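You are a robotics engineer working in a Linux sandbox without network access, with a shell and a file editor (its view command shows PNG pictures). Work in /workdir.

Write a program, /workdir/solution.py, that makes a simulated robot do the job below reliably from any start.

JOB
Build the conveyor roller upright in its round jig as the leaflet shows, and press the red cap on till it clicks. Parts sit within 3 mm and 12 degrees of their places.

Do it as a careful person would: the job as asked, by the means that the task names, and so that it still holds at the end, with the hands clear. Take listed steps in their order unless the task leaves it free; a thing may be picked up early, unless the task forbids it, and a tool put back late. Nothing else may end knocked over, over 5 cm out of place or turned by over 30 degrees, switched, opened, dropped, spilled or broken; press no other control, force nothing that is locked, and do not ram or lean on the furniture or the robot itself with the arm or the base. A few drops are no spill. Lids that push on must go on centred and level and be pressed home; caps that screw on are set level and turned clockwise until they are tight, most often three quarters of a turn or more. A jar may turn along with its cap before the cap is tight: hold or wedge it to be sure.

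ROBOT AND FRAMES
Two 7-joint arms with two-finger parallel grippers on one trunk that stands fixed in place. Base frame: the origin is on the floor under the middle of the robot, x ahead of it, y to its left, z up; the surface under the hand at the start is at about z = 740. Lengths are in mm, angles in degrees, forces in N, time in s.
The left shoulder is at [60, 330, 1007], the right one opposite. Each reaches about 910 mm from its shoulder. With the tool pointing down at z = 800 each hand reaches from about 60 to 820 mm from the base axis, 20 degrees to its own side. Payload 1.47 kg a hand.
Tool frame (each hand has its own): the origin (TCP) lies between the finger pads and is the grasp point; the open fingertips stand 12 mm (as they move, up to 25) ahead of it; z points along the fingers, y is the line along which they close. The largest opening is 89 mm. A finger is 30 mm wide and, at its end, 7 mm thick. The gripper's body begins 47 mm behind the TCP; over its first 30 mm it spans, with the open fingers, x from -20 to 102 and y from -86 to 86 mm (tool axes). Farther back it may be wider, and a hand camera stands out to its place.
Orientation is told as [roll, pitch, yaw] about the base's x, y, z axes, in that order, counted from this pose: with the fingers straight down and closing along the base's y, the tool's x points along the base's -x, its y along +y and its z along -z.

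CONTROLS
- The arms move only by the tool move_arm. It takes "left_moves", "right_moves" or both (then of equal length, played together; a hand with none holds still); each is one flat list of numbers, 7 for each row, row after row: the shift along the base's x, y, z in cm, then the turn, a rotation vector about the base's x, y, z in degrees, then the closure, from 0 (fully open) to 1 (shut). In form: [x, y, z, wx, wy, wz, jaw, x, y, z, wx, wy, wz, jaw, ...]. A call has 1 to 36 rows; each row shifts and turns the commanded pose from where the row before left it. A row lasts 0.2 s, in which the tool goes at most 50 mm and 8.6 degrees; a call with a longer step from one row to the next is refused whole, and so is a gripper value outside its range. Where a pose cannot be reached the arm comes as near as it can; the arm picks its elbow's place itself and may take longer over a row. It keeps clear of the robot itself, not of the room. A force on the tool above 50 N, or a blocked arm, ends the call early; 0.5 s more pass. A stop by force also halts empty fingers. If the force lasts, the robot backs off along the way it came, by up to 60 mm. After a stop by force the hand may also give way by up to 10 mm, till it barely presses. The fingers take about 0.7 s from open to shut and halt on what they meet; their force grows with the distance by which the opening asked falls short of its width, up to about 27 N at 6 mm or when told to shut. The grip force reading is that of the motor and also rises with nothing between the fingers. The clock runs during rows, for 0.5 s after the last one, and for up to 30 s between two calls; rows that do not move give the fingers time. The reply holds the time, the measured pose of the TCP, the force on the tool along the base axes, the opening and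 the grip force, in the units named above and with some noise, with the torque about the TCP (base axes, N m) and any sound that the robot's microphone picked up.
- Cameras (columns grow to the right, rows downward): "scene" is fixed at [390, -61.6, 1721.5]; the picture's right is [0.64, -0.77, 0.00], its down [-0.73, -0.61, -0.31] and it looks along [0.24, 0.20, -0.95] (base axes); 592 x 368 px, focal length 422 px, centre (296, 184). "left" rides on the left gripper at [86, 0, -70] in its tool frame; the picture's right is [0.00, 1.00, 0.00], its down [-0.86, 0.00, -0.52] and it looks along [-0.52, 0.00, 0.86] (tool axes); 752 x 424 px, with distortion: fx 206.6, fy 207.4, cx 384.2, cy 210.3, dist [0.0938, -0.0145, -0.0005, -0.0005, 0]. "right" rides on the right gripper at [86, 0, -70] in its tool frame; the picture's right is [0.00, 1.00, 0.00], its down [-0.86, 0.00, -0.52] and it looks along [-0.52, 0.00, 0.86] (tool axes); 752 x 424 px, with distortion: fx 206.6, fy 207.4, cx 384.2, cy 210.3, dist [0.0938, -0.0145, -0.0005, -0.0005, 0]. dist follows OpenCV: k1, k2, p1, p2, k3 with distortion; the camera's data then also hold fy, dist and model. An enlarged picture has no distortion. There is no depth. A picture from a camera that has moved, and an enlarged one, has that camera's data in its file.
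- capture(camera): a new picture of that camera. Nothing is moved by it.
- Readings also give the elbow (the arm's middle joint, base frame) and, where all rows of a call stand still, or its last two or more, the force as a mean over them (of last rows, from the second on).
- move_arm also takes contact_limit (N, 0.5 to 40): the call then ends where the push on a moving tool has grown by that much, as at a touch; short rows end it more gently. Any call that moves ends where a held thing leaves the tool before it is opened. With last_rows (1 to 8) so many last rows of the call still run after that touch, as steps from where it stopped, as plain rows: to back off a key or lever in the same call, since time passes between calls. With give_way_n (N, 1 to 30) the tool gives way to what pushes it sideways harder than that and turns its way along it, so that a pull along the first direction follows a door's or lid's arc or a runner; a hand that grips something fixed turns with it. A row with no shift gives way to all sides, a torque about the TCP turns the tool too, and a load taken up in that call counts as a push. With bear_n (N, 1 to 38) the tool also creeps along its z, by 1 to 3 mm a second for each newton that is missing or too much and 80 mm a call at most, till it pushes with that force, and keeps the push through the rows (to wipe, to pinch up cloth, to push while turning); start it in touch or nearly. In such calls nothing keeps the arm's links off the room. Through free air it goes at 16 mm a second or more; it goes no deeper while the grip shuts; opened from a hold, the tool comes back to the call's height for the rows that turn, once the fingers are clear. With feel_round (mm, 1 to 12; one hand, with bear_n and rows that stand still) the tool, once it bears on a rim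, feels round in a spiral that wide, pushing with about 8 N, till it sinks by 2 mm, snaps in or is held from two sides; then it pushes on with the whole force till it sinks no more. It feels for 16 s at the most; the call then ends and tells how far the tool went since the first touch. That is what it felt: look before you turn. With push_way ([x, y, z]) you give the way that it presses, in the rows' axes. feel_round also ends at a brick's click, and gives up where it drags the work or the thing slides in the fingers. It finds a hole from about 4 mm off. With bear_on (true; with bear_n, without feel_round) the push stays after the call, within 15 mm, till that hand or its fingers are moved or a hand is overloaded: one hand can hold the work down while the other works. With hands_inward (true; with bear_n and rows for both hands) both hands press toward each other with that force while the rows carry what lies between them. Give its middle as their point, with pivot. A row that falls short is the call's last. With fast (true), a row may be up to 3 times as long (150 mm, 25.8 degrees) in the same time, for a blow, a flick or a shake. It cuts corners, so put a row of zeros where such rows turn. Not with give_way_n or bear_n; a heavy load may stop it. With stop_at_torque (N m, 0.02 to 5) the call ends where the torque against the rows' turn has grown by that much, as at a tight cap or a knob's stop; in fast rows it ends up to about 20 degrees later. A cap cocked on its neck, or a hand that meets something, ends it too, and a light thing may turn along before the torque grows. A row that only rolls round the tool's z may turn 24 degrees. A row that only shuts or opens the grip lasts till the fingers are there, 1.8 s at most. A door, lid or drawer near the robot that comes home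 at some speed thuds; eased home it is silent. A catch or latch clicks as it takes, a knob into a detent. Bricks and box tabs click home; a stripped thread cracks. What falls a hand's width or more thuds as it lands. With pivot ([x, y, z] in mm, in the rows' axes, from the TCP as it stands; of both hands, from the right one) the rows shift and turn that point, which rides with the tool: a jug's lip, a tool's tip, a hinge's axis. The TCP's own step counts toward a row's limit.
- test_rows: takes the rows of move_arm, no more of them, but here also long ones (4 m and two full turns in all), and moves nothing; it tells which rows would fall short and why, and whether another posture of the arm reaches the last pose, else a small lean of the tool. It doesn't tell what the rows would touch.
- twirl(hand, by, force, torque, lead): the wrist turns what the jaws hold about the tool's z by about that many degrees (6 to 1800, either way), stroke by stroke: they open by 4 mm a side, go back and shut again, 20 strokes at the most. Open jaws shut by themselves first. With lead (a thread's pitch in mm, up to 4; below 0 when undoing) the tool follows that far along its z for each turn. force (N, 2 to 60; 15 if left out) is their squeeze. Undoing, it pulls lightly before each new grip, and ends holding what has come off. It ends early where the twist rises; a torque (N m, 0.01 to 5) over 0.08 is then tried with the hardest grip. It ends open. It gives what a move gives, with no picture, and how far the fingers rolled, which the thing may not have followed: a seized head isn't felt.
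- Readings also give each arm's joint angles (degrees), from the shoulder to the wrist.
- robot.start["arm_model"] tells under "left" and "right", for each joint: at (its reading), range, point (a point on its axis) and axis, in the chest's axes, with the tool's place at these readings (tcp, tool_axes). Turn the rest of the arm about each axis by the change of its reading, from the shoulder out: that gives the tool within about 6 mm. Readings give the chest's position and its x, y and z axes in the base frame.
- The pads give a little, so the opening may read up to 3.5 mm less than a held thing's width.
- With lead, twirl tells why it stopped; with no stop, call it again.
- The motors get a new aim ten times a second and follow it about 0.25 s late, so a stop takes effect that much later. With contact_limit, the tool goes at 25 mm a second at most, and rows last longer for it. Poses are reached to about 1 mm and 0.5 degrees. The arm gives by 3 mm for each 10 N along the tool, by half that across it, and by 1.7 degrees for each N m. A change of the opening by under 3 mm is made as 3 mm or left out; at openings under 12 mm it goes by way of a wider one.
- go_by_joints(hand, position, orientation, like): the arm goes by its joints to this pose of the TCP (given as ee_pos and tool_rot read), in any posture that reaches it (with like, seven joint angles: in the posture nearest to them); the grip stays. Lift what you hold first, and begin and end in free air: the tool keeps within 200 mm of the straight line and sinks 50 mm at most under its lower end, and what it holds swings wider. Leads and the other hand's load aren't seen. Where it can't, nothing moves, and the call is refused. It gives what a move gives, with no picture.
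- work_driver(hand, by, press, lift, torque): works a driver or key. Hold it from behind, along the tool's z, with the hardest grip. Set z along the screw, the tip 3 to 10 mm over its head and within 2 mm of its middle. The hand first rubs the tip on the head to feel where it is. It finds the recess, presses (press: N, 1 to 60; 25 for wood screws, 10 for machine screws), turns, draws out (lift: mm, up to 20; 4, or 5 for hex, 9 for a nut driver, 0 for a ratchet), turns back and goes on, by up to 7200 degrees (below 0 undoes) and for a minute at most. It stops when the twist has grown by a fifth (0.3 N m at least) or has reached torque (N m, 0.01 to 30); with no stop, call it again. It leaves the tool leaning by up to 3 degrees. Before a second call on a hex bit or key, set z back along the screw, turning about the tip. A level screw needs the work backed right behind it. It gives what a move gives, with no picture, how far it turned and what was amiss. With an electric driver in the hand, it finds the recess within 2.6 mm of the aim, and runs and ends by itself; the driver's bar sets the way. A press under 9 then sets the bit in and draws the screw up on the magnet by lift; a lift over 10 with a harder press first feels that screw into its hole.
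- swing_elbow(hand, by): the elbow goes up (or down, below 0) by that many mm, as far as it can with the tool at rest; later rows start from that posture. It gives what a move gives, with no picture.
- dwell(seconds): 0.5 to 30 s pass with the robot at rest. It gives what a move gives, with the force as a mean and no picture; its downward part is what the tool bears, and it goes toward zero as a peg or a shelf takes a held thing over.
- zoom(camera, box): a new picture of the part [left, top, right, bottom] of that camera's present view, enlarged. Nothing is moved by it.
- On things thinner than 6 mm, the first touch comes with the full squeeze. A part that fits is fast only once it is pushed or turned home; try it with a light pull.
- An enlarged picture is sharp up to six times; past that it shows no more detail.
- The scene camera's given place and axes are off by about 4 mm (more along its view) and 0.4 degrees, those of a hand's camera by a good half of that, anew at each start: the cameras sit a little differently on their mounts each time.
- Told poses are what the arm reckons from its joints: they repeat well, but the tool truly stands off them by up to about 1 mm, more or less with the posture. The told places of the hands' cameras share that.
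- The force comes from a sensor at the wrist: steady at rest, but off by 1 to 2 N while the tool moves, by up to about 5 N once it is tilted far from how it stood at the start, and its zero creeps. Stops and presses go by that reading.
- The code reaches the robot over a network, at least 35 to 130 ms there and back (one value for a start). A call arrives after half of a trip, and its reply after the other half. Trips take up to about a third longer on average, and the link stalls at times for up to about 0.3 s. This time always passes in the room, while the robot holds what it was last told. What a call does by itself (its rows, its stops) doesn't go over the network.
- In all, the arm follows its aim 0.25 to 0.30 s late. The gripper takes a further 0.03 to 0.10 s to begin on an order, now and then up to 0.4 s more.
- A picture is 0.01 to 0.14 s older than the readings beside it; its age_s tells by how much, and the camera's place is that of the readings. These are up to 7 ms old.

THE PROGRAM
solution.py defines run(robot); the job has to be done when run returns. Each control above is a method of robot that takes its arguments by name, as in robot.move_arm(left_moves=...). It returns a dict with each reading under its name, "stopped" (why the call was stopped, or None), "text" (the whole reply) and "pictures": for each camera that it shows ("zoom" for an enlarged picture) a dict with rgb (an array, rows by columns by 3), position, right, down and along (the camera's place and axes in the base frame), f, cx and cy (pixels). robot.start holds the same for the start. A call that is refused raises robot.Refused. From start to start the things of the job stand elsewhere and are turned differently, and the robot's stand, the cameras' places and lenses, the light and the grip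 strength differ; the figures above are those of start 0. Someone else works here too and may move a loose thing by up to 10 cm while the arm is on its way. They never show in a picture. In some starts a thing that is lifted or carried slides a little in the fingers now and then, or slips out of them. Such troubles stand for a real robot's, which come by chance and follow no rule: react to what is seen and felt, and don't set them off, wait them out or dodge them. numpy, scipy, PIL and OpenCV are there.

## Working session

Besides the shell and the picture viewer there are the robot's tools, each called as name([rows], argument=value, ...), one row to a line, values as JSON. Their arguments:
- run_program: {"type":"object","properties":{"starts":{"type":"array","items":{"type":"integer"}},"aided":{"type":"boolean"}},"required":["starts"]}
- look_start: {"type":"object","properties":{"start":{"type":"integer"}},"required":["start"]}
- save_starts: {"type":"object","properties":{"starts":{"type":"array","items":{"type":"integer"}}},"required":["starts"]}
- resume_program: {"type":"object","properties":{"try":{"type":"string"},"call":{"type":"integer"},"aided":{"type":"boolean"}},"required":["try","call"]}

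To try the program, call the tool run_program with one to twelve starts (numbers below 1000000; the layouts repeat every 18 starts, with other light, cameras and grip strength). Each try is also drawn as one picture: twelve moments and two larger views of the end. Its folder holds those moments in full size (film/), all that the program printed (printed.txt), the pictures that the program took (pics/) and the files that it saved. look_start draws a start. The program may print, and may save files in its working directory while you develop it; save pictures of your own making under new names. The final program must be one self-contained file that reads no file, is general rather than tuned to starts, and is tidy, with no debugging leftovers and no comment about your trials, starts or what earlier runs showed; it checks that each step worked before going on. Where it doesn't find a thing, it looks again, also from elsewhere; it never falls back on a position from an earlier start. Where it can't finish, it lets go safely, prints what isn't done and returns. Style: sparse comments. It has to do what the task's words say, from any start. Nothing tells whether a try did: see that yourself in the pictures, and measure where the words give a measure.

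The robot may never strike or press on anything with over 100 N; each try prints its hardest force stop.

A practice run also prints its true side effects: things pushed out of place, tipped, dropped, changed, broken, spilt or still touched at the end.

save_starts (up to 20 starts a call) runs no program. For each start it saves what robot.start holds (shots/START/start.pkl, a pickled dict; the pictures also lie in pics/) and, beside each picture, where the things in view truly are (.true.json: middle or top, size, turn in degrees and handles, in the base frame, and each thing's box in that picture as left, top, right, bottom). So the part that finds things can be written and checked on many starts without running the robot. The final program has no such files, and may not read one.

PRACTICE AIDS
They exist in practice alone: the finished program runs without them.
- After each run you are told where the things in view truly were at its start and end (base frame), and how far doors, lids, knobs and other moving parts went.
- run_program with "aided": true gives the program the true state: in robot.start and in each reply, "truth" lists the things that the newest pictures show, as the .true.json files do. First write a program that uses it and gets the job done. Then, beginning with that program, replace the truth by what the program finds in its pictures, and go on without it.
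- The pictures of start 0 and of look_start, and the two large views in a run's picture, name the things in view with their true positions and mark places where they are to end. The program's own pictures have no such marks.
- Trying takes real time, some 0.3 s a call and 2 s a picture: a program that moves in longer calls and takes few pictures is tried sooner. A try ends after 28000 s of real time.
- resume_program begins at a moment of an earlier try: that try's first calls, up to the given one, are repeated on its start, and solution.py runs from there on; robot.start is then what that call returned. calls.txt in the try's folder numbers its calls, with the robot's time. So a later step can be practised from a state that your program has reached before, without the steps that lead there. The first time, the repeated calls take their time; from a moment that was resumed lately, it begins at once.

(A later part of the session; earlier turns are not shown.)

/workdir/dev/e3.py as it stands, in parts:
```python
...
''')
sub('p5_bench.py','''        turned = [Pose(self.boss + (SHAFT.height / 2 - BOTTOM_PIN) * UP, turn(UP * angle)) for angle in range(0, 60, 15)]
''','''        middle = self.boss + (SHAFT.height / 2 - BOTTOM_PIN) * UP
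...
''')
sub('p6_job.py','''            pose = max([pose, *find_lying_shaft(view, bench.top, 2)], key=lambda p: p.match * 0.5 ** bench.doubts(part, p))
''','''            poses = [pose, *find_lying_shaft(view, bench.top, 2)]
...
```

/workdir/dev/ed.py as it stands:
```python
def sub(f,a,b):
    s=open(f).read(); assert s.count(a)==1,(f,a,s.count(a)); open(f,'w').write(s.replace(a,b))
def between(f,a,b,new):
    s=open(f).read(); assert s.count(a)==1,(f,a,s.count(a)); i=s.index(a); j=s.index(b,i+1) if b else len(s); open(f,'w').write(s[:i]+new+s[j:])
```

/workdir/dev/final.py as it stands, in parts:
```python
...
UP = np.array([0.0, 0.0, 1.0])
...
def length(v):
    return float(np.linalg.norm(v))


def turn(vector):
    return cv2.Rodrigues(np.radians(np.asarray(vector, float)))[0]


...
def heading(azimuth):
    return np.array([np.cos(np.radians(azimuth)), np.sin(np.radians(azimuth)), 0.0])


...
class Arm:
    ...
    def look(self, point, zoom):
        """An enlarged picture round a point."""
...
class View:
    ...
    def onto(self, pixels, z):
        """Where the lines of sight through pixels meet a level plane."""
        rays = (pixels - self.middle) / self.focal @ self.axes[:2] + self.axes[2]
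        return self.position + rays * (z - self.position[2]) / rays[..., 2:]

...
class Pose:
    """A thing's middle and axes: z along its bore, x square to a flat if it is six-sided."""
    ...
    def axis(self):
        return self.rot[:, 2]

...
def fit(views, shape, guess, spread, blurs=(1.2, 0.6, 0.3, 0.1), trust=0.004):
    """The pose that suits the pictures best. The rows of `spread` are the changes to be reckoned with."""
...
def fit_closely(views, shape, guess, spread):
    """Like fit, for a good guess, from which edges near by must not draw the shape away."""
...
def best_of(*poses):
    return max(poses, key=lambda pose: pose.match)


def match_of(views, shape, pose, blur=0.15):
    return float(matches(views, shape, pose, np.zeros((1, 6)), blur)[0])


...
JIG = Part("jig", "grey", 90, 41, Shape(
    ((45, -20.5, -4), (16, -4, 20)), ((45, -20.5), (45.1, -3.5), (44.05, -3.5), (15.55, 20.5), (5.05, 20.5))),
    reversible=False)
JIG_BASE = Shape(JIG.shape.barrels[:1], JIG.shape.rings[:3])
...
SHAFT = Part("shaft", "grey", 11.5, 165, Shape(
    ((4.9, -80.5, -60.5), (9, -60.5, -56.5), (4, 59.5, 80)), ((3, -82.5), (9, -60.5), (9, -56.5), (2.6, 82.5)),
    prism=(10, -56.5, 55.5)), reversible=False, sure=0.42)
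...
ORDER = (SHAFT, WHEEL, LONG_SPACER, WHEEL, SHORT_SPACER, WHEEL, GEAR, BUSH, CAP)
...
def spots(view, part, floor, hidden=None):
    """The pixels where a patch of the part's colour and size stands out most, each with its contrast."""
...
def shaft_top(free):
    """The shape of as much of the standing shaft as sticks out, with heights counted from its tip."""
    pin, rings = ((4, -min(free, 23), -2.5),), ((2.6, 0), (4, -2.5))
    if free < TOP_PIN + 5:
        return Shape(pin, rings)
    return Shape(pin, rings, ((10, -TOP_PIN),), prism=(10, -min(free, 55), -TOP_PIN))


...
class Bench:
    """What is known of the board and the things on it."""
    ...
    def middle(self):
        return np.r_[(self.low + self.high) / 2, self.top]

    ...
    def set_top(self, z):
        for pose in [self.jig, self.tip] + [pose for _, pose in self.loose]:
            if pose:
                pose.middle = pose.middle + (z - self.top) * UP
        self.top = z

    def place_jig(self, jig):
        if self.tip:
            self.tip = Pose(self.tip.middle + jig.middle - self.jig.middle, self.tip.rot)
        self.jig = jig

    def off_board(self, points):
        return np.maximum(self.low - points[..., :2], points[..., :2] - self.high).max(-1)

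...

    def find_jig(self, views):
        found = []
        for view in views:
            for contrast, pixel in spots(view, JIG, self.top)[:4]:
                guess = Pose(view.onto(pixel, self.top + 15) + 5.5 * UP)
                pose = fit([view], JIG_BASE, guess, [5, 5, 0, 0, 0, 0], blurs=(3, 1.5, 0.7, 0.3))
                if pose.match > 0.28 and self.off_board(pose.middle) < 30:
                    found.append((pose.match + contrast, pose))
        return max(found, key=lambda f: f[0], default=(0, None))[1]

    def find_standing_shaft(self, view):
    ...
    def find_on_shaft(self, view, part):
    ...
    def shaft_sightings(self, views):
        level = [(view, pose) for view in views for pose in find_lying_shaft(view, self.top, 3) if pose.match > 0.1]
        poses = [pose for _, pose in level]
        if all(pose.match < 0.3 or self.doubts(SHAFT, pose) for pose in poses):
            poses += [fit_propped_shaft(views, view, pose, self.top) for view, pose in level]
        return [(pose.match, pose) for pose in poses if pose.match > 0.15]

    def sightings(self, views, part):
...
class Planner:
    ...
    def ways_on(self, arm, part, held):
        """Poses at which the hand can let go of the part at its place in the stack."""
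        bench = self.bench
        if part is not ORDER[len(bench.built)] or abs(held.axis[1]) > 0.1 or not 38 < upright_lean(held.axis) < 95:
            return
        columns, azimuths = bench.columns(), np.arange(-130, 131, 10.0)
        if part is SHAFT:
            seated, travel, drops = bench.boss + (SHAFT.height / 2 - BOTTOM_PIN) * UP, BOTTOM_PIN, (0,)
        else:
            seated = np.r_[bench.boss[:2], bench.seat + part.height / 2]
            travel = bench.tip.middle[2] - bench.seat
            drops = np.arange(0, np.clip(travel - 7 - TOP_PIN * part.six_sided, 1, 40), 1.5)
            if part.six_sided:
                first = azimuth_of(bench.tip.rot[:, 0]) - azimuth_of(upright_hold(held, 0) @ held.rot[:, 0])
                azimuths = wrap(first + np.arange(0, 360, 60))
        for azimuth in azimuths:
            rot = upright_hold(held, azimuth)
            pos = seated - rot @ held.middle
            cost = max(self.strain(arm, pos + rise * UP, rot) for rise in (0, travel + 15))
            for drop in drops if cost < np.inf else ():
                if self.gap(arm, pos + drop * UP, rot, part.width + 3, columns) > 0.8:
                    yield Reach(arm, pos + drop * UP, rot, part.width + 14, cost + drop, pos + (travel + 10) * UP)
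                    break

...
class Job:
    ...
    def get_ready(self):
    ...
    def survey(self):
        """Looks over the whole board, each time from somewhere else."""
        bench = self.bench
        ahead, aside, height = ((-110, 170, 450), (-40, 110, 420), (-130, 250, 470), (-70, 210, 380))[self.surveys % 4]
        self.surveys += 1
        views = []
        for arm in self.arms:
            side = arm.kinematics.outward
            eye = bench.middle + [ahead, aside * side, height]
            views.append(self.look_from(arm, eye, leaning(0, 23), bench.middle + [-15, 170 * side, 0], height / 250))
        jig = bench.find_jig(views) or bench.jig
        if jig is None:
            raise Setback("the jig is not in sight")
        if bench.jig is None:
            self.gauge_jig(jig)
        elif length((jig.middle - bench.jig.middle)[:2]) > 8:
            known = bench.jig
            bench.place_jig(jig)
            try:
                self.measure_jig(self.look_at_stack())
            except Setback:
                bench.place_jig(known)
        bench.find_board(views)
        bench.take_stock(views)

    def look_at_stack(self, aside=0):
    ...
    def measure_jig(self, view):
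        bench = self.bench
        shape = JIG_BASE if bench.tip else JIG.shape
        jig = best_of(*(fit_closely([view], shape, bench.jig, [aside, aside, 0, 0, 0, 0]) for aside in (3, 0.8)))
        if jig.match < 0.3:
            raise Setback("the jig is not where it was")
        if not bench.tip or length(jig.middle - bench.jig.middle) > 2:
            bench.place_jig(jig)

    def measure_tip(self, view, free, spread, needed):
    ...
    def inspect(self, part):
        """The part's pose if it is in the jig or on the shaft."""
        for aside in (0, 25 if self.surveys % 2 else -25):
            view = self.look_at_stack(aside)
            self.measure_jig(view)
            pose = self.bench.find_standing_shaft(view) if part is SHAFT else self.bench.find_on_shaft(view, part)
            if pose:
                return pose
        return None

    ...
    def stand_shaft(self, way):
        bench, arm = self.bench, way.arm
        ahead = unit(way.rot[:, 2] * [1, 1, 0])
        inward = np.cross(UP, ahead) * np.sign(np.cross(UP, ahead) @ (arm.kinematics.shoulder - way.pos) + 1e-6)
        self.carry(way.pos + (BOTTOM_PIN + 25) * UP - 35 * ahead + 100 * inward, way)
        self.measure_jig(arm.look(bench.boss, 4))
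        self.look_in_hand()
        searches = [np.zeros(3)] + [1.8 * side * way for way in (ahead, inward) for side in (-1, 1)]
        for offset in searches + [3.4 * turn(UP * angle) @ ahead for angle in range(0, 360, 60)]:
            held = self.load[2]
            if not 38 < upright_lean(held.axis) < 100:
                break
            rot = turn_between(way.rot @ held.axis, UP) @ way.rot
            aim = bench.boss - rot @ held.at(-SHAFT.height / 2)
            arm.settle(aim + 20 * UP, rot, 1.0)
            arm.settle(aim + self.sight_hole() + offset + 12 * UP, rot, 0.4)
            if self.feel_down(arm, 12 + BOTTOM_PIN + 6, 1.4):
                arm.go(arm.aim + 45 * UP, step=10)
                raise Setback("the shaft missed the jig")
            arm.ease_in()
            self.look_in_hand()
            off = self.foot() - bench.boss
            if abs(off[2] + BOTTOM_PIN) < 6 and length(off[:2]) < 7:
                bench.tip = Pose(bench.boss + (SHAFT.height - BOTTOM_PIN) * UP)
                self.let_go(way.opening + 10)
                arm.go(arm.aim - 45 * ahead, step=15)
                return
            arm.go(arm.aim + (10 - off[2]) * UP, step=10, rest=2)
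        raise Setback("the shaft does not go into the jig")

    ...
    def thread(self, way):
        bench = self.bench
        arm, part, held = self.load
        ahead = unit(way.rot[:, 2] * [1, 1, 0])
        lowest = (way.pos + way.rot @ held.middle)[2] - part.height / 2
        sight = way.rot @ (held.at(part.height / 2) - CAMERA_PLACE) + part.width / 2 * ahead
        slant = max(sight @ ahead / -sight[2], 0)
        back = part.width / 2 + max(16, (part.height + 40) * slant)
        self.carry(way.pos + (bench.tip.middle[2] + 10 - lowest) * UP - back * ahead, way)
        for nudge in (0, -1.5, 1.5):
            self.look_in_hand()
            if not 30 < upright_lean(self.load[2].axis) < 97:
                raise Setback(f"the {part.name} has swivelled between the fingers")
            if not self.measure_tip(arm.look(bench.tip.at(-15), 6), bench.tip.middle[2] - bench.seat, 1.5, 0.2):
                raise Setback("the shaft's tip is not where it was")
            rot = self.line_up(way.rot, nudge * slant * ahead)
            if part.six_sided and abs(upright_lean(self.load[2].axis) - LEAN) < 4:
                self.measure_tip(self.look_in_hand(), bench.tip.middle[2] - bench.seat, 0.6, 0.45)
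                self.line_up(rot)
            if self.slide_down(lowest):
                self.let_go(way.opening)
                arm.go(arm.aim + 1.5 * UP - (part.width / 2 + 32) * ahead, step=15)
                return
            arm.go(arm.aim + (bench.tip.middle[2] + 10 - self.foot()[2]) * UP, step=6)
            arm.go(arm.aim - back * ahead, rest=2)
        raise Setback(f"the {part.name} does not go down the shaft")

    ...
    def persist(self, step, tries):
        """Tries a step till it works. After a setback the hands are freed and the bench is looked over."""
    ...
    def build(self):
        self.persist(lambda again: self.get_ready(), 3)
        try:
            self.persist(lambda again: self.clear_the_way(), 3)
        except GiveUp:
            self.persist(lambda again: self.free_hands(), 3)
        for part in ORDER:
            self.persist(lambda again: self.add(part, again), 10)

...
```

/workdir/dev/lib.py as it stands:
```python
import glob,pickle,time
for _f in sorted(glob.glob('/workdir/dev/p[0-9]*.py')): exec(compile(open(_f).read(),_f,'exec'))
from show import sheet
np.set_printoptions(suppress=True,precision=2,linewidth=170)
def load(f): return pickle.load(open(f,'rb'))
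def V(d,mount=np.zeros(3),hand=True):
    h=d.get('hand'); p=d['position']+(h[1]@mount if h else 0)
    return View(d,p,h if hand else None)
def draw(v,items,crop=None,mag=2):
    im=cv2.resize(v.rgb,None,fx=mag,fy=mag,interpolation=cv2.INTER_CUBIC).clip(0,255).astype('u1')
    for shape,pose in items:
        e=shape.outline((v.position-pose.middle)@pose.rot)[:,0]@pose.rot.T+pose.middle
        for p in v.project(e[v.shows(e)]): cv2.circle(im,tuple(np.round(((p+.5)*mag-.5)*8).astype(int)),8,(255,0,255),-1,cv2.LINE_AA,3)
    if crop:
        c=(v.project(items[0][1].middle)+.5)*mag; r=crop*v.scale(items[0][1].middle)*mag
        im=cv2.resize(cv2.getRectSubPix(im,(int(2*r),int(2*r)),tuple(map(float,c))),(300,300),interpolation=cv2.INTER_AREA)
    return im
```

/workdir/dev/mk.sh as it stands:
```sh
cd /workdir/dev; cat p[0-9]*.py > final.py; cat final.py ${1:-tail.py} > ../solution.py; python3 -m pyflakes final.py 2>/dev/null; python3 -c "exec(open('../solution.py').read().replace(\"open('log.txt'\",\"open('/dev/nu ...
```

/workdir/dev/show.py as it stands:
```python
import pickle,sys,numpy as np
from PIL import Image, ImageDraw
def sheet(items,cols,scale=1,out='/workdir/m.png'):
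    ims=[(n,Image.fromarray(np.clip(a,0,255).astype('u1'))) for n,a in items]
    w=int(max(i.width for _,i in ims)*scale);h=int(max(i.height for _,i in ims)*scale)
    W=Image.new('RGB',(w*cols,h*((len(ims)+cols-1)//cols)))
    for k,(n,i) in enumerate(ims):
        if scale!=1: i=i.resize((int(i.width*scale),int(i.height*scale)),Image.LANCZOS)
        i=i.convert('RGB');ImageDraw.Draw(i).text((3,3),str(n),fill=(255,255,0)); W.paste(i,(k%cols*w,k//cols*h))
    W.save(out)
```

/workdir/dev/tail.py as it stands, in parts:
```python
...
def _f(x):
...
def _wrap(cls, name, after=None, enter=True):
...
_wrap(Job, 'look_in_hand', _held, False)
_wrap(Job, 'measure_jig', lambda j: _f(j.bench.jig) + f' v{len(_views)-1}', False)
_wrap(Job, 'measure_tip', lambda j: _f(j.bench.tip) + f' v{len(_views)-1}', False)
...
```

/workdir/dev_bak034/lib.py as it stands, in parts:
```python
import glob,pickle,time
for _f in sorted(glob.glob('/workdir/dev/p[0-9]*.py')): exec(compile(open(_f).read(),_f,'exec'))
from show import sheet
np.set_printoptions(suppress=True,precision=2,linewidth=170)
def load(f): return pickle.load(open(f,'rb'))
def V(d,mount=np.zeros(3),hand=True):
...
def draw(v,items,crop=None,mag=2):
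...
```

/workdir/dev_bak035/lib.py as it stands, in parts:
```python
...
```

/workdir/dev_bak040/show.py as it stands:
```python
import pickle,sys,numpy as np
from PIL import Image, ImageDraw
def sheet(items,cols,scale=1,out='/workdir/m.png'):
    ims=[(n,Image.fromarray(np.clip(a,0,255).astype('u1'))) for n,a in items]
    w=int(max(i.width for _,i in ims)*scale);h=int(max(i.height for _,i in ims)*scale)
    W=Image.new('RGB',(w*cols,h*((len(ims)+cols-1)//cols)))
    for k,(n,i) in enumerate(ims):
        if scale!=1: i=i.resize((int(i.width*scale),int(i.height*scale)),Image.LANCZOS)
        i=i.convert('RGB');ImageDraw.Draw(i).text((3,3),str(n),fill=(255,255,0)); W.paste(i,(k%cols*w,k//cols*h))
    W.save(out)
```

```bash
cd /workdir && for r in 30 34; do echo == $r; grep -E "measure_tip|measure_jig| thread [R!]| add |inspect" runs/042_start$r/log.txt | sed 's/  */ /g; s/Pose//; s/tilt 0.0@0//' | cut -c1-120 | awk '/False \(/&&/measure_tip/{print; exit} {print}' | tail -16; done; grep -E "measure_tip|measure_jig" runs/042_start30/log.txt | sed 's/  */ /g; s/Pose//; s/tilt 0.0@0//' | cut -c1-120 | tail -14; sed -n 19,34p runs/042_start35/log.txt | cut -c1-170
```

```text
== 30
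 382.2 544 measure_jig -> ([678.5, -55.9, 766.4]  spin 0.0 m 0.55) v36
 382.2 545 inspect -> ([676.8, -53.7, 826.0] tilt 0.1@75 spin 51.0 m 0.72) 
 382.2 545 add black wheel False
 449.4 606 thread Reach(left [672.0, -55.0, 870.0] az 358 lean 47 cost 3)
 454.8 614 measure_tip -> True ([677.5, -54.9, 930.3]  spin 48.5 m 0.40) v44
 462.8 622 measure_tip -> True ([677.2, -54.8, 930.1]  spin 48.4 m 0.55) v45
 489.1 648 measure_jig -> ([678.5, -55.9, 766.6]  spin 0.0 m 0.55) v46
 489.1 649 inspect -> ([678.4, -55.2, 847.9] tilt 0.1@72 spin 48.4 m 0.49) 
 489.1 649 add blue spacer False
 515.5 673 thread Reach(right [670.0, -56.0, 884.0] az 0 lean 47 cost 8)
 519.3 680 measure_tip -> True ([676.6, -53.4, 930.2]  spin 48.2 m 0.57) v51
 547.3 707 measure_jig -> ([676.8, -52.7, 766.4]  spin 0.0 m 0.52) v52
 547.3 708 inspect -> ([676.5, -53.1, 865.9] tilt 0.2@6 spin 48.2 m 0.71) 
 547.3 708 add black wheel False
 575.0 733 thread Reach(left [671.0, -52.0, 905.0] az 355 lean 47 cost 3)
 579.7 741 measure_tip -> False ([674.9, -50.2, 930.4]  spin 48.2 m 0.00) v57
== 34
 299.2 495 measure_jig -> ([599.0, -165.4, 767.5]  spin 0.0 m 0.56) v28
 299.2 495 inspect -> ([597.0, -165.3, 824.7] tilt 0.1@-167 spin 49.4 m 0.69) 
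 299.2 495 add black wheel False
 328.4 522 thread Reach(left [594.0, -161.0, 869.0] az 317 lean 47 cost 33)
 334.0 529 measure_tip -> True ([598.3, -167.7, 930.5]  spin 50.8 m 0.44) v33
 339.3 534 measure_tip -> True ([598.3, -167.4, 930.6]  spin 49.4 m 0.62) v34
 365.1 558 measure_jig -> ([597.9, -168.9, 767.0]  spin 0.0 m 0.43) v35
 365.1 560 inspect -> ([598.2, -168.7, 847.0] tilt 0.2@-20 spin 49.4 m 0.47) 
 365.1 560 add blue spacer False
 391.3 582 thread Reach(right [590.0, -168.0, 884.0] az 350 lean 47 cost 3)
 394.6 587 measure_tip -> True ([598.8, -165.6, 930.6]  spin 50.0 m 0.48) v40
 422.0 616 measure_jig -> ([598.7, -165.5, 766.9]  spin 0.0 m 0.48) v41
 422.0 616 inspect -> ([597.0, -166.0, 868.5] tilt 0.4@-176 spin 49.9 m 0.68) 
 422.0 616 add black wheel False
 448.7 641 thread Reach(left [597.0, -159.0, 905.0] az 288 lean 47 cost 14)
 454.8 650 measure_tip -> False ([599.7, -162.2, 930.4]  spin 50.0 m 0.00) v46
1200.9 1305 measure_jig -> ([676.8, -52.7, 766.8]  spin 0.0 m 0.52) v131
1236.5 1344 measure_tip -> True ([672.6, -53.3, 930.2]  spin 15.5 m 0.22) v136
1244.9 1352 measure_tip -> False ([672.6, -53.3, 930.2]  spin 15.5 m 0.22) v137
1258.8 1371 measure_tip -> True ([677.0, -54.9, 930.4]  spin 48.3 m 0.51) v139
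1267.0 1379 measure_tip -> True ([677.2, -55.0, 930.5]  spin 49.1 m 0.63) v140
1289.8 1402 measure_jig -> ([678.4, -55.6, 766.7]  spin 0.0 m 0.48) v141
1373.5 1491 measure_tip -> True ([676.5, -54.2, 930.2]  spin 48.3 m 0.48) v149
1376.1 1493 measure_tip -> True ([676.5, -54.1, 930.1]  spin 49.2 m 0.55) v150
1396.9 1513 measure_jig -> ([676.9, -52.7, 766.5]  spin 0.0 m 0.54) v151
1428.5 1547 measure_tip -> True ([677.0, -55.5, 930.4]  spin 49.2 m 0.78) v156
1451.1 1580 measure_jig -> ([678.5, -55.6, 766.9]  spin 0.0 m 0.48) v157
1483.1 1615 measure_tip -> True ([676.8, -53.9, 930.1]  spin 49.2 m 0.80) v162
1503.4 1639 measure_jig -> ([676.8, -52.7, 766.6]  spin 0.0 m 0.54) v163
1529.2 1679 measure_jig -> ([676.8, -52.7, 766.6]  spin 0.0 m 0.54) v164
		shaft Pose([553.4, -34.2, 801.5] tilt 128.3@-101 spin 18.5 m 0.26)
		black wheel Pose([588.4, 319.9, 752.7] tilt 4.4@-95 spin 60.0 m 0.40)
		black wheel Pose([663.8, -11.1, 752.7] tilt 5.4@-136 spin 59.9 m 0.38)
		black wheel Pose([481.9, 138.3, 752.8] tilt 4.3@-73 spin 0.1 m 0.42)
		white spacer Pose([615.7, -78.4, 764.0] tilt 4.2@-120 spin 59.9 m 0.61)
		blue spacer Pose([632.0, -283.0, 757.4] tilt 1.3@123 spin 0.0 m 0.64)
		orange gear Pose([477.3, -16.3, 753.7] tilt 4.7@-52 spin 0.2 m 0.17)
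		yellow bush Pose([766.9, -41.4, 752.5] tilt 0.4@31 spin 0.0 m 0.73)
		red cap Pose([699.5, -80.5, 752.8] tilt 0.7@110 spin 0.0 m 0.68)
 100.1  281  add shaft False
 100.1  281   approach shaft Pose([553.4, -34.2, 801.5] tilt 128.3@-101 spin 18.5 m 0.26)
 100.1  281    come_over left [553.4, -34.2, 1001.5] R [36.4, 5.2, 0.0, 128.3, 0.1, -0.5, -0.1]
 138.3  312    locate -> Pose([551.1, -9.1, 759.8] tilt 90.0@-89 spin 0.5 m 0.32) 
 138.3  312    plan -> Reach(left [551.0, -15.0, 776.0] az 271 lean -22 cost 55) 
 138.3  312    come_over left [551.2, -15.5, 775.7] R [42.4, 50.2, -2.1, 74.0, -15.5, 71.4, -41.6]
 146.5  318   approach -> [Pose([551.1, -9.1, 759.8] tilt 90.0@-89 spin 0.5 m 0.32), Reach(left [551.0, -15.0, 776.0] az 271 lean -22 cost 55)] 
```

```bash
cd /workdir/dev && cat > mktip.py <<'E'
from lib import *
out=[]; surveys=[]
for d in sorted(glob.glob('/workdir/runs/039_*')+glob.glob('/workdir/runs/042_*')+glob.glob('/workdir/runs/038_*')):
    vs=load(d+'/views.pkl'); L=open(d+'/log.txt').read().split('\n'); k=0; prev=-9
    for l in L:
        if re.search(r' add .* False',l): k+=1
        m=re.search(r'measure_tip -> (\w+) Pose\(\[(.*?)\].* spin (\S+) m (\S+)\) v(\d+)',l)
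        if m:
            n=int(m[5])
            if n!=prev+1 and vs[n]['truth']:
                j=[x for x in vs[n]['truth'] if 'shaft' in x['name']]
                if j: out.append((d.split('/')[-1],n,vs[n],k-1,m[1]=='True' and float(m[4])>0.25,np.array(eval(m[2])),float(m[3]),float(m[4]),j[0]['centre']))
            prev=n
pickle.dump(out,open('/tmp/tips.pkl','wb')); print(len(out))
e=np.array([o[5][:2]-np.array(o[8][:2]) for o in out if o[4]]); print(np.abs(e).max(0),e.std(0))
E
python3 mktip.py
cat > t_tip.py <<'E'
from lib import *
import sys
data=load('/tmp/tips.pkl')[int(sys.argv[1])::2]
def tipfit(view,free,guess,spreads):
    shape=shaft_top(free); res=[]
    for spread in spreads:
        tip=fit_closely([view],replace(shape,hexagons=(),prism=()),guess,[spread,spread,0,0,0,0])
        if shape.hexagons:
            turned=[Pose(tip.middle,tip.rot@turn(UP*a)) for a in range(-30,30,3)]
            tip=max(turned,key=lambda p:match_of([view],shape,p,0.2))
            tip=fit([view],shape,tip,[0.2,0.2,0.3,0,0,2],blurs=(0.2,0.1))
        res.append(tip)
    return res
rng=np.random.default_rng(0); S={}
for name,n,d,k,ok,mid,spin,m,tr in data:
    v=V(d); free=143-4-sum(p.height for p in ORDER[1:k]); ref=mid if ok else np.r_[tr[0]+.7,tr[1]-.5,mid[2]]
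    for off in (1.5,5):
        g=Pose(ref+off*heading(rng.uniform(0,360)),turn(UP*spin))
        a,b=tipfit(v,free,g,(1.5,4))
        for key,p in (('1.5',a),('4',b),('best',best_of(a,b))):
            good=length((p.middle-ref)[:2])<(0.7 if ok else 2)
            S.setdefault((off,key),[]).append((good,p.match))
            if key=='best' and not good: print(name,n,k,off,(p.middle-ref).round(1),round(p.match,2),m)
for k,v in S.items():
    v=np.array(v); print(k,int(v[:,0].sum()),len(v),'good min',np.sort(v[v[:,0]==1,1])[:3].round(2),'bad max',np.sort(v[v[:,0]==0,1])[-4:].round(2))
E
export OMP_NUM_THREADS=1; (timeout 550 python3 t_tip.py 0 > /tmp/o.txt &  timeout 550 python3 t_tip.py 1 > /tmp/n.txt; wait); cat /tmp/o.txt /tmp/n.txt
```

```text
211
[4.1 2. ] [0.46 0.61]
(1.5, '1.5') 106 106 good min [0.25 0.28 0.32] bad max []
(1.5, '4') 106 106 good min [0.25 0.28 0.32] bad max []
(1.5, 'best') 106 106 good min [0.25 0.28 0.32] bad max []
(5, '1.5') 97 106 good min [0.25 0.28 0.32] bad max [0.16 0.17 0.18 0.18]
(5, '4') 106 106 good min [0.25 0.28 0.32] bad max []
(5, 'best') 106 106 good min [0.25 0.28 0.32] bad max []
(1.5, '1.5') 105 105 good min [0.23 0.28 0.3 ] bad max []
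(1.5, '4') 105 105 good min [0.24 0.28 0.3 ] bad max []
(1.5, 'best') 105 105 good min [0.24 0.28 0.3 ] bad max []
(5, '1.5') 96 105 good min [0.24 0.28 0.3 ] bad max [0.22 0.23 0.25 0.28]
(5, '4') 105 105 good min [0.23 0.28 0.3 ] bad max []
(5, 'best') 105 105 good min [0.24 0.28 0.3 ] bad max []
```

```bash
cd /workdir/dev && cat > t_jig.py <<'E'
from lib import *
vs=load('/workdir/runs/042_start35/views.pkl')
b=Bench(); b.low=np.array([475.,-360]); b.high=np.array([775.,340])
ims=[]
for n,d in enumerate(vs[:10]):
    if d['t'] and (40<d['t']<53 or 84<d['t']<97):
        v=V(d); im=v.rgb.astype('u1').copy()
        for c,p in spots(v,JIG,746.)[:4]:
            g=Pose(v.onto(p,761.)+5.5*UP); q=fit([v],JIG_BASE,g,[5,5,0,0,0,0],blurs=(3,1.5,.7,.3)); print(n,round(c,2),g.middle.round(),q.middle.round(),round(q.match,2)); cv2.circle(im,tuple(p.astype(int)),5,(255,0,255),2)
        ims.append(im)
cv2.imwrite('/tmp/a.png',cv2.cvtColor(np.hstack([ims[1],ims[3]]),cv2.COLOR_RGB2BGR))
E
python3 t_jig.py
```

```text
4 0.29 [815. 163. 766.] [810. 161. 766.] 0.04
4 0.29 [ 814. -241.  766.] [ 819. -243.  766.] 0.12
4 0.27 [815. -34. 766.] [810.  -7. 766.] 0.11
4 0.23 [662.  -7. 766.] [680. -12. 766.] 0.14
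5 0.3 [814. 219. 766.] [810. 227. 766.] 0.02
5 0.3 [814. 218. 766.] [810. 227. 766.] 0.02
5 0.3 [814. 217. 766.] [810. 227. 766.] 0.02
5 0.3 [814. 216. 766.] [810. 227. 766.] 0.02Traceback (most recent call last):
  File "/workdir/dev/t_jig.py", line 11, in <module>
    cv2.imwrite('/tmp/a.png',cv2.cvtColor(np.hstack([ims[1],ims[3]]),cv2.COLOR_RGB2BGR))
                                                            ~~~^^^
IndexError: list index out of range
```

View /tmp/a.png

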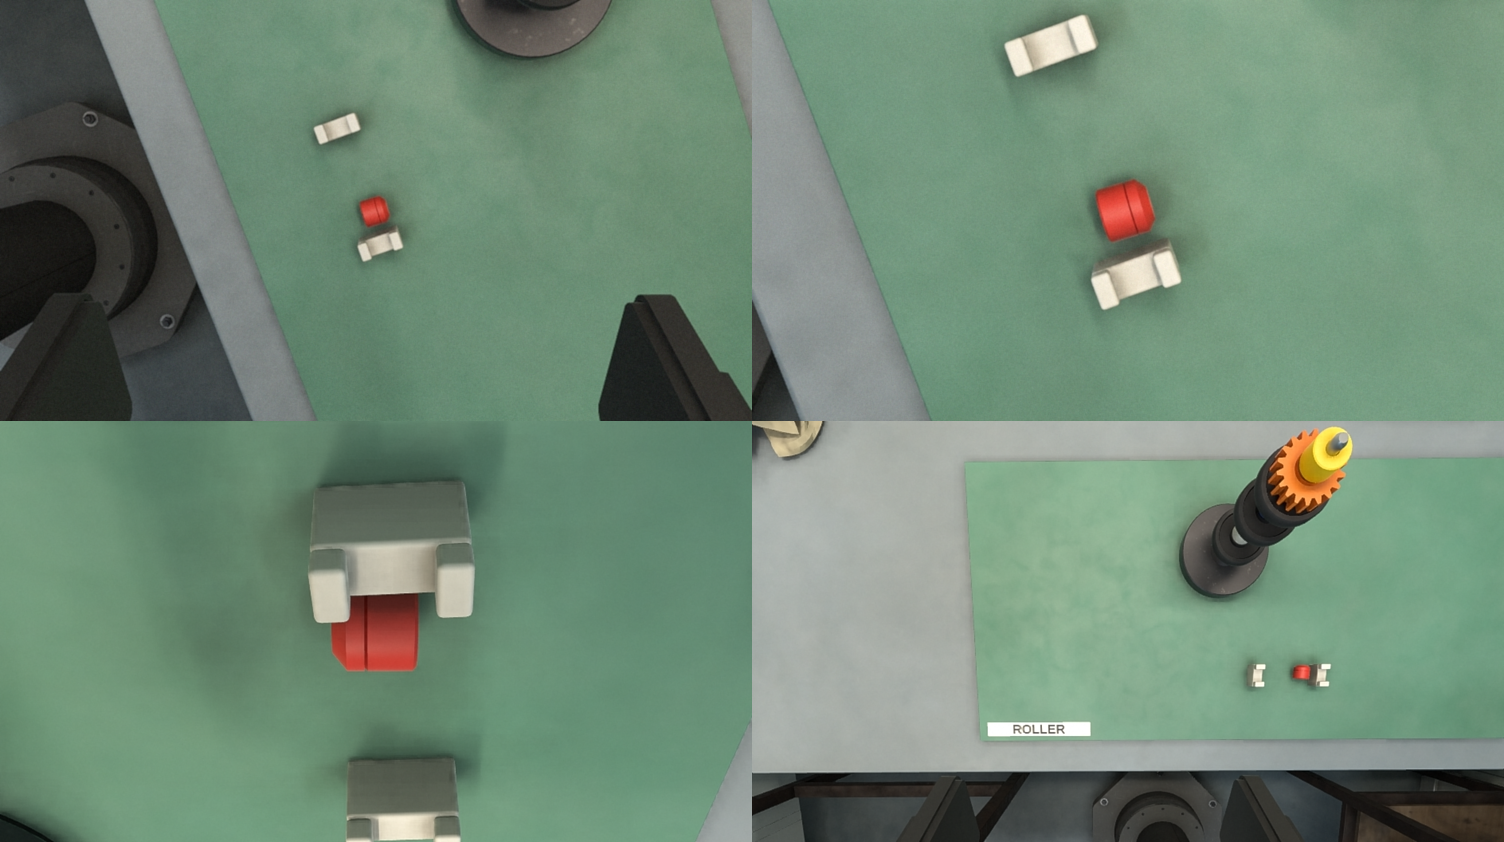

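```bash
cd /workdir/dev && cat > mkjig.py <<'E'
from lib import *
out=[]
for d in sorted(glob.glob('/workdir/runs/039_*')+glob.glob('/workdir/runs/042_*')+glob.glob('/workdir/runs/03[468]_*')):
    vs=load(d+'/views.pkl'); L=open(d+'/log.txt').read()
    m=re.search(r'board \[(.*?)\] \[(.*?)\]',L)
    if not m: continue
    sv=[v for v in vs if v['hand'] and abs(np.degrees(np.arctan2(v['hand'][1][2,0],-v['hand'][1][2,2]))-23)<1.5 and v['hand'][0][2]>1000 and v['f']<460 and v['truth']]
    for a,b in list(zip(sv[::2],sv[1::2]))[:3]:
        j=[x for v in (a,b) for x in v['truth'] if 'jig' in x['name']]
        if j: out.append((d.split('/')[-1],a,b,np.array(eval(m[1])),np.array(eval(m[2])),np.array(j[0]['centre'])))
pickle.dump(out,open('/tmp/jigs.pkl','wb')); print(len(out))
E
python3 mkjig.py
cat > t_jig.py <<'E'
from lib import *
import sys
def new(self, views):
    found = []
    for view, colour in product(views, ("grey", "black")):
        places = [(contrast, view.onto(pixel, self.top + 15) + 5.5 * UP) for contrast, pixel in spots(view, replace(JIG, colour=colour), self.top)]
        for contrast, place in [spot for spot in places if self.off_board(spot[1]) < 25][:4]:
            pose = fit([view], JIG_BASE, Pose(place), [5, 5, 0, 0, 0, 0], blurs=(3, 1.5, 0.7, 0.3))
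            if pose.match > 0.28 and self.off_board(pose.middle) < 30:
                found.append((pose.match + contrast, pose))
    return max(found, key=lambda f: f[0], default=(0, None))[1]
f=new if sys.argv[1]=='new' else Bench.find_jig
bad=0; ms=[]; t=time.time()
for name,a,b,lo,hi,tr in load('/tmp/jigs.pkl'):
    B=Bench(); B.low,B.high=lo,hi
    p=f(B,[V(a),V(b)])
    if p is None or length((p.middle-tr)[:2])>7: bad+=1; print(name,a['t'],tr,p and (p.middle.round(),round(p.match,2)))
    else: ms.append(p.match)
print(sys.argv[1],bad,len(ms),np.sort(ms)[:6].round(2),time.time()-t)
E
export OMP_NUM_THREADS=1; (timeout 550 python3 t_jig.py old > /tmp/o.txt &  timeout 550 python3 t_jig.py new > /tmp/n.txt; wait); cat /tmp/o.txt /tmp/n.txt
```

```text
90
034_start94 685.7 [ 649. -244.  766.] None
038_start130 680.2 [ 649. -244.  766.] None
042_start35 42.7 [ 480. -244.  766.] None
old 3 87 [0.4  0.41 0.42 0.43 0.44 0.45] 50.555049419403076
new 0 90 [0.4  0.41 0.42 0.44 0.44 0.45] 88.11938142776489
```

```bash
cd /workdir/dev && cat > e4.py <<'E'
from ed import *
between('p5_bench.py','    def find_jig(self','        return max(found, key','''    def find_jig(self, views):
        found = []
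        for view, colour in product(views, ("grey", "black")):
            places = [(contrast, view.onto(pixel, self.top + 15) + 5.5 * UP)
                      for contrast, pixel in spots(view, replace(JIG, colour=colour), self.top)]
            for contrast, place in [spot for spot in places if self.off_board(spot[1]) < 25][:4]:
                pose = fit([view], JIG_BASE, Pose(place), [5, 5, 0, 0, 0, 0], blurs=(3, 1.5, 0.7, 0.3))
                if pose.match > 0.28 and self.off_board(pose.middle) < 30:
                    found.append((pose.match + contrast, pose))
''')
sub('p5_bench.py','''        return [(pose.match, pose) for pose in poses if pose.match > 0.15]
''','''        return [(pose.match - 0.05 * (abs(pose.axis[2]) > 0.1), pose) for pose in poses if pose.match > 0.15]
''')
sub('p6_job.py','''                self.measure_jig(self.look_at_stack())
''','''                bench.place_jig(self.measure_jig(self.look_at_stack()))
''')
sub('p6_job.py','''        if not bench.tip or length(jig.middle - bench.jig.middle) > 2:
            bench.place_jig(jig)
''','''        return jig
''')
between('p6_job.py','''        for aside in (0, 25 if self.surveys % 2''','''            if pose:
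                return pose''','''        bench = self.bench
        for aside in (0, 25 if self.surveys % 2 else -25):
            view = self.look_at_stack(aside)
            jig = self.measure_jig(view)
            # From this far, a small difference is the camera's error.
            if bench.tip and length(jig.middle - bench.jig.middle) < 6:
                view.position = view.position + bench.jig.middle - jig.middle
            else:
                bench.place_jig(jig)
            pose = bench.find_standing_shaft(view) if part is SHAFT else bench.find_on_shaft(view, part)
''')
sub('p6_job.py','''        self.measure_jig(arm.look(bench.boss, 4))
''','''        bench.place_jig(self.measure_jig(arm.look(bench.boss, 4)))
''')
sub('p6_job.py','bench.tip.middle[2] - bench.seat, 1.5, 0.2)','bench.tip.middle[2] - bench.seat, 4, 0.2)')
sub('p6_job.py','self.persist(lambda again: self.get_ready(), 3)','self.persist(lambda again: self.get_ready(), 4)')
sub('tail.py',"_wrap(Job, 'measure_jig', lambda j: _f(j.bench.jig) + f' v{len(_views)-1}', False)","_wrap(Job, 'measure_jig', lambda j: f' v{len(_views)-1}', False)")
E
python3 e4.py; grep -n "measure_jig" taildrop.py tailshaft.py | head; cd .. && sh dev/mk.sh && awk 'length>120' dev/final.py | wc -l; for r in runs/042_*; do echo "$r: $(grep -c ELBOW $r/log.txt) elbow, $(grep -c NOPASS $r/log.txt) nopass, $(grep -c BUG $r/log.txt) bug, $(grep -c refused $r/log.txt) refused, $(grep -c 'out of reach' $r/log.txt) short, $(grep -c -E 'heard:.*(click|snap)' $r/log.txt) clicks, $(grep -c put_aside$ $r/log.txt) aside, $(grep -c 'slide_down -> False' $r/log.txt) slidefail, $(grep -c sight_hole $r/log.txt) holes"; done; grep -h ELBOW runs/042_*/log.txt | sed 's/  */ /g' | cut -c1-130 | awk '{gsub(/[\[\],]/,""); y=$7<0?-$7:$7; print y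, $0}' | sort -rn | head -6; grep -h "slide_down ->" runs/042_*/log.txt runs/039_*/log.txt | awk '{d=$7-$9; if (d>12) print $0}' | head -20
```

```text
taildrop.py:39:_wrap(Job, 'measure_jig', lambda j: _f(j.bench.jig) + f' v{len(_views)-1}', False)
tailshaft.py:39:_wrap(Job, 'measure_jig', lambda j: _f(j.bench.jig) + f' v{len(_views)-1}', False)
0
runs/042_start16: 0 elbow, 0 nopass, 0 bug, 0 refused, 0 short, 1 clicks, 0 aside, 0 slidefail, 1 holes
runs/042_start26: 0 elbow, 0 nopass, 0 bug, 0 refused, 0 short, 1 clicks, 1 aside, 1 slidefail, 1 holes
runs/042_start27: 0 elbow, 0 nopass, 0 bug, 0 refused, 0 short, 1 clicks, 1 aside, 0 slidefail, 1 holes
runs/042_start28: 1 elbow, 0 nopass, 0 bug, 0 refused, 0 short, 1 clicks, 2 aside, 0 slidefail, 1 holes
runs/042_start29: 0 elbow, 0 nopass, 0 bug, 0 refused, 0 short, 1 clicks, 0 aside, 0 slidefail, 1 holes
runs/042_start30: 0 elbow, 9 nopass, 0 bug, 5 refused, 0 short, 1 clicks, 11 aside, 1 slidefail, 1 holes
runs/042_start31: 0 elbow, 0 nopass, 0 bug, 0 refused, 0 short, 1 clicks, 0 aside, 0 slidefail, 1 holes
runs/042_start32: 0 elbow, 0 nopass, 0 bug, 0 refused, 0 short, 1 clicks, 1 aside, 0 slidefail, 1 holes
runs/042_start33: 0 elbow, 0 nopass, 0 bug, 0 refused, 0 short, 1 clicks, 0 aside, 0 slidefail, 1 holes
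runs/042_start34: 0 elbow, 0 nopass, 0 bug, 0 refused, 0 short, 1 clicks, 1 aside, 0 slidefail, 1 holes
runs/042_start35: 2 elbow, 4 nopass, 0 bug, 6 refused, 0 short, 1 clicks, 0 aside, 0 slidefail, 1 holes
425.8  277.4 426 ELBOW go_by_joints left 4.1 425.8 1283.1 47.6 -30.6 -26.0 135.6 4.8 78.7 17.9
397.9  682.0 893 ELBOW move_arm right 18.1 -397.9 1293.9 53.4 -25.6 -7.5 147.7 115.8 -41.3 -86.9
379  680.9 892 ELBOW move_arm right 24.1 -379.0 1298.0 50.4 -22.0 -3.7 155.4 104.7 -36.5 -70.7
 551.6  812    slide_down -> False foot 902.2 seat 889.5
1256.1 1365    slide_down -> False foot 929.8 seat 877.2
```

```bash
cd /workdir && ls dev && sh dev/mk.sh tail.py && wc -l dev/final.py solution.py && diff dev/verified_041.py dev/final.py
```

```text
base.py
c1.py
e1.py
e2.py
e3.py
e4.py
e5.py
e6.py
e7.py
e8.py
e9.py
ed.py
final.py
fits.pkl
k1.py
k2.py
lg.sh
lib.py
m1.py
m2.py
mk.sh
mkjig.py
mkshaft.py
mktip.py
mont.py
mounts.pkl
o.png
o1.txt
o2.txt
p1_geom.py
p2_arm.py
p3_view.py
p4_parts.py
p5_bench.py
p6_job.py
rect1.py
show.py
t1.py
t10.py
t11.py
t12.py
t13.py
t14.py
t15.py
t16.py
t17.py
t18.py
t19.py
t2.py
t20.py
t21.py
t22.py
t23.py
t24.py
t25.py
t26.py
t27.py
t28.py
t3.py
t4.py
t5.py
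t6.py
t7.py
t8.py
t9.py
t_cap.py
t_drag.py
t_idle.py
t_jig.py
t_layouts.py
t_leaf.py
t_pass.py
t_plan.py
t_prop.py
t_prop2.py
t_scan.py
t_sheet.py
t_sing.py
t_streak.py
t_sw.py
t_sw2.py
t_sw3.py
t_tip.py
t_v.py
t_wander.py
tail.py
taildrop.py
tailnear.py
tailshaft.py
tailx.py
verified_041.py
vis0.py
x1.py
  2003 dev/final.py
  2086 solution.py
  4089 total
964,967c964,968
<         for view in views:
<             for contrast, pixel in spots(view, JIG, self.top)[:4]:
<                 guess = Pose(view.onto(pixel, self.top + 15) + 5.5 * UP)
<                 pose = fit([view], JIG_BASE, guess, [5, 5, 0, 0, 0, 0], blurs=(3, 1.5, 0.7, 0.3))
---
>         for view, colour in product(views, ("grey", "black")):
>             places = [(contrast, view.onto(pixel, self.top + 15) + 5.5 * UP)
>                       for contrast, pixel in spots(view, replace(JIG, colour=colour), self.top)]
>             for contrast, place in [spot for spot in places if self.off_board(spot[1]) < 25][:4]:
>                 pose = fit([view], JIG_BASE, Pose(place), [5, 5, 0, 0, 0, 0], blurs=(3, 1.5, 0.7, 0.3))
1036c1037
<         return [(pose.match, pose) for pose in poses if pose.match > 0.15]
---
>         return [(pose.match - 0.05 * (abs(pose.axis[2]) > 0.1), pose) for pose in poses if pose.match > 0.15]
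1519c1520
<                 self.measure_jig(self.look_at_stack())
---
>                 bench.place_jig(self.measure_jig(self.look_at_stack()))
1557,1558c1558
<         if not bench.tip or length(jig.middle - bench.jig.middle) > 2:
<             bench.place_jig(jig)
---
>         return jig
1575a1576
>         bench = self.bench
1578,1579c1579,1585
<             self.measure_jig(view)
<             pose = self.bench.find_standing_shaft(view) if part is SHAFT else self.bench.find_on_shaft(view, part)
---
>             jig = self.measure_jig(view)
>             # From this far, a small difference is the camera's error.
>             if bench.tip and length(jig.middle - bench.jig.middle) < 6:
>                 view.position = view.position + bench.jig.middle - jig.middle
>             else:
>                 bench.place_jig(jig)
>             pose = bench.find_standing_shaft(view) if part is SHAFT else bench.find_on_shaft(view, part)
1802c1808
<         self.measure_jig(arm.look(bench.boss, 4))
---
>         bench.place_jig(self.measure_jig(arm.look(bench.boss, 4)))
1864c1870
<             if not self.measure_tip(arm.look(bench.tip.at(-15), 6), bench.tip.middle[2] - bench.seat, 1.5, 0.2):
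---
>             if not self.measure_tip(arm.look(bench.tip.at(-15), 6), bench.tip.middle[2] - bench.seat, 4, 0.2):
1975c1981
<         self.persist(lambda again: self.get_ready(), 3)
---
>         self.persist(lambda again: self.get_ready(), 4)
```

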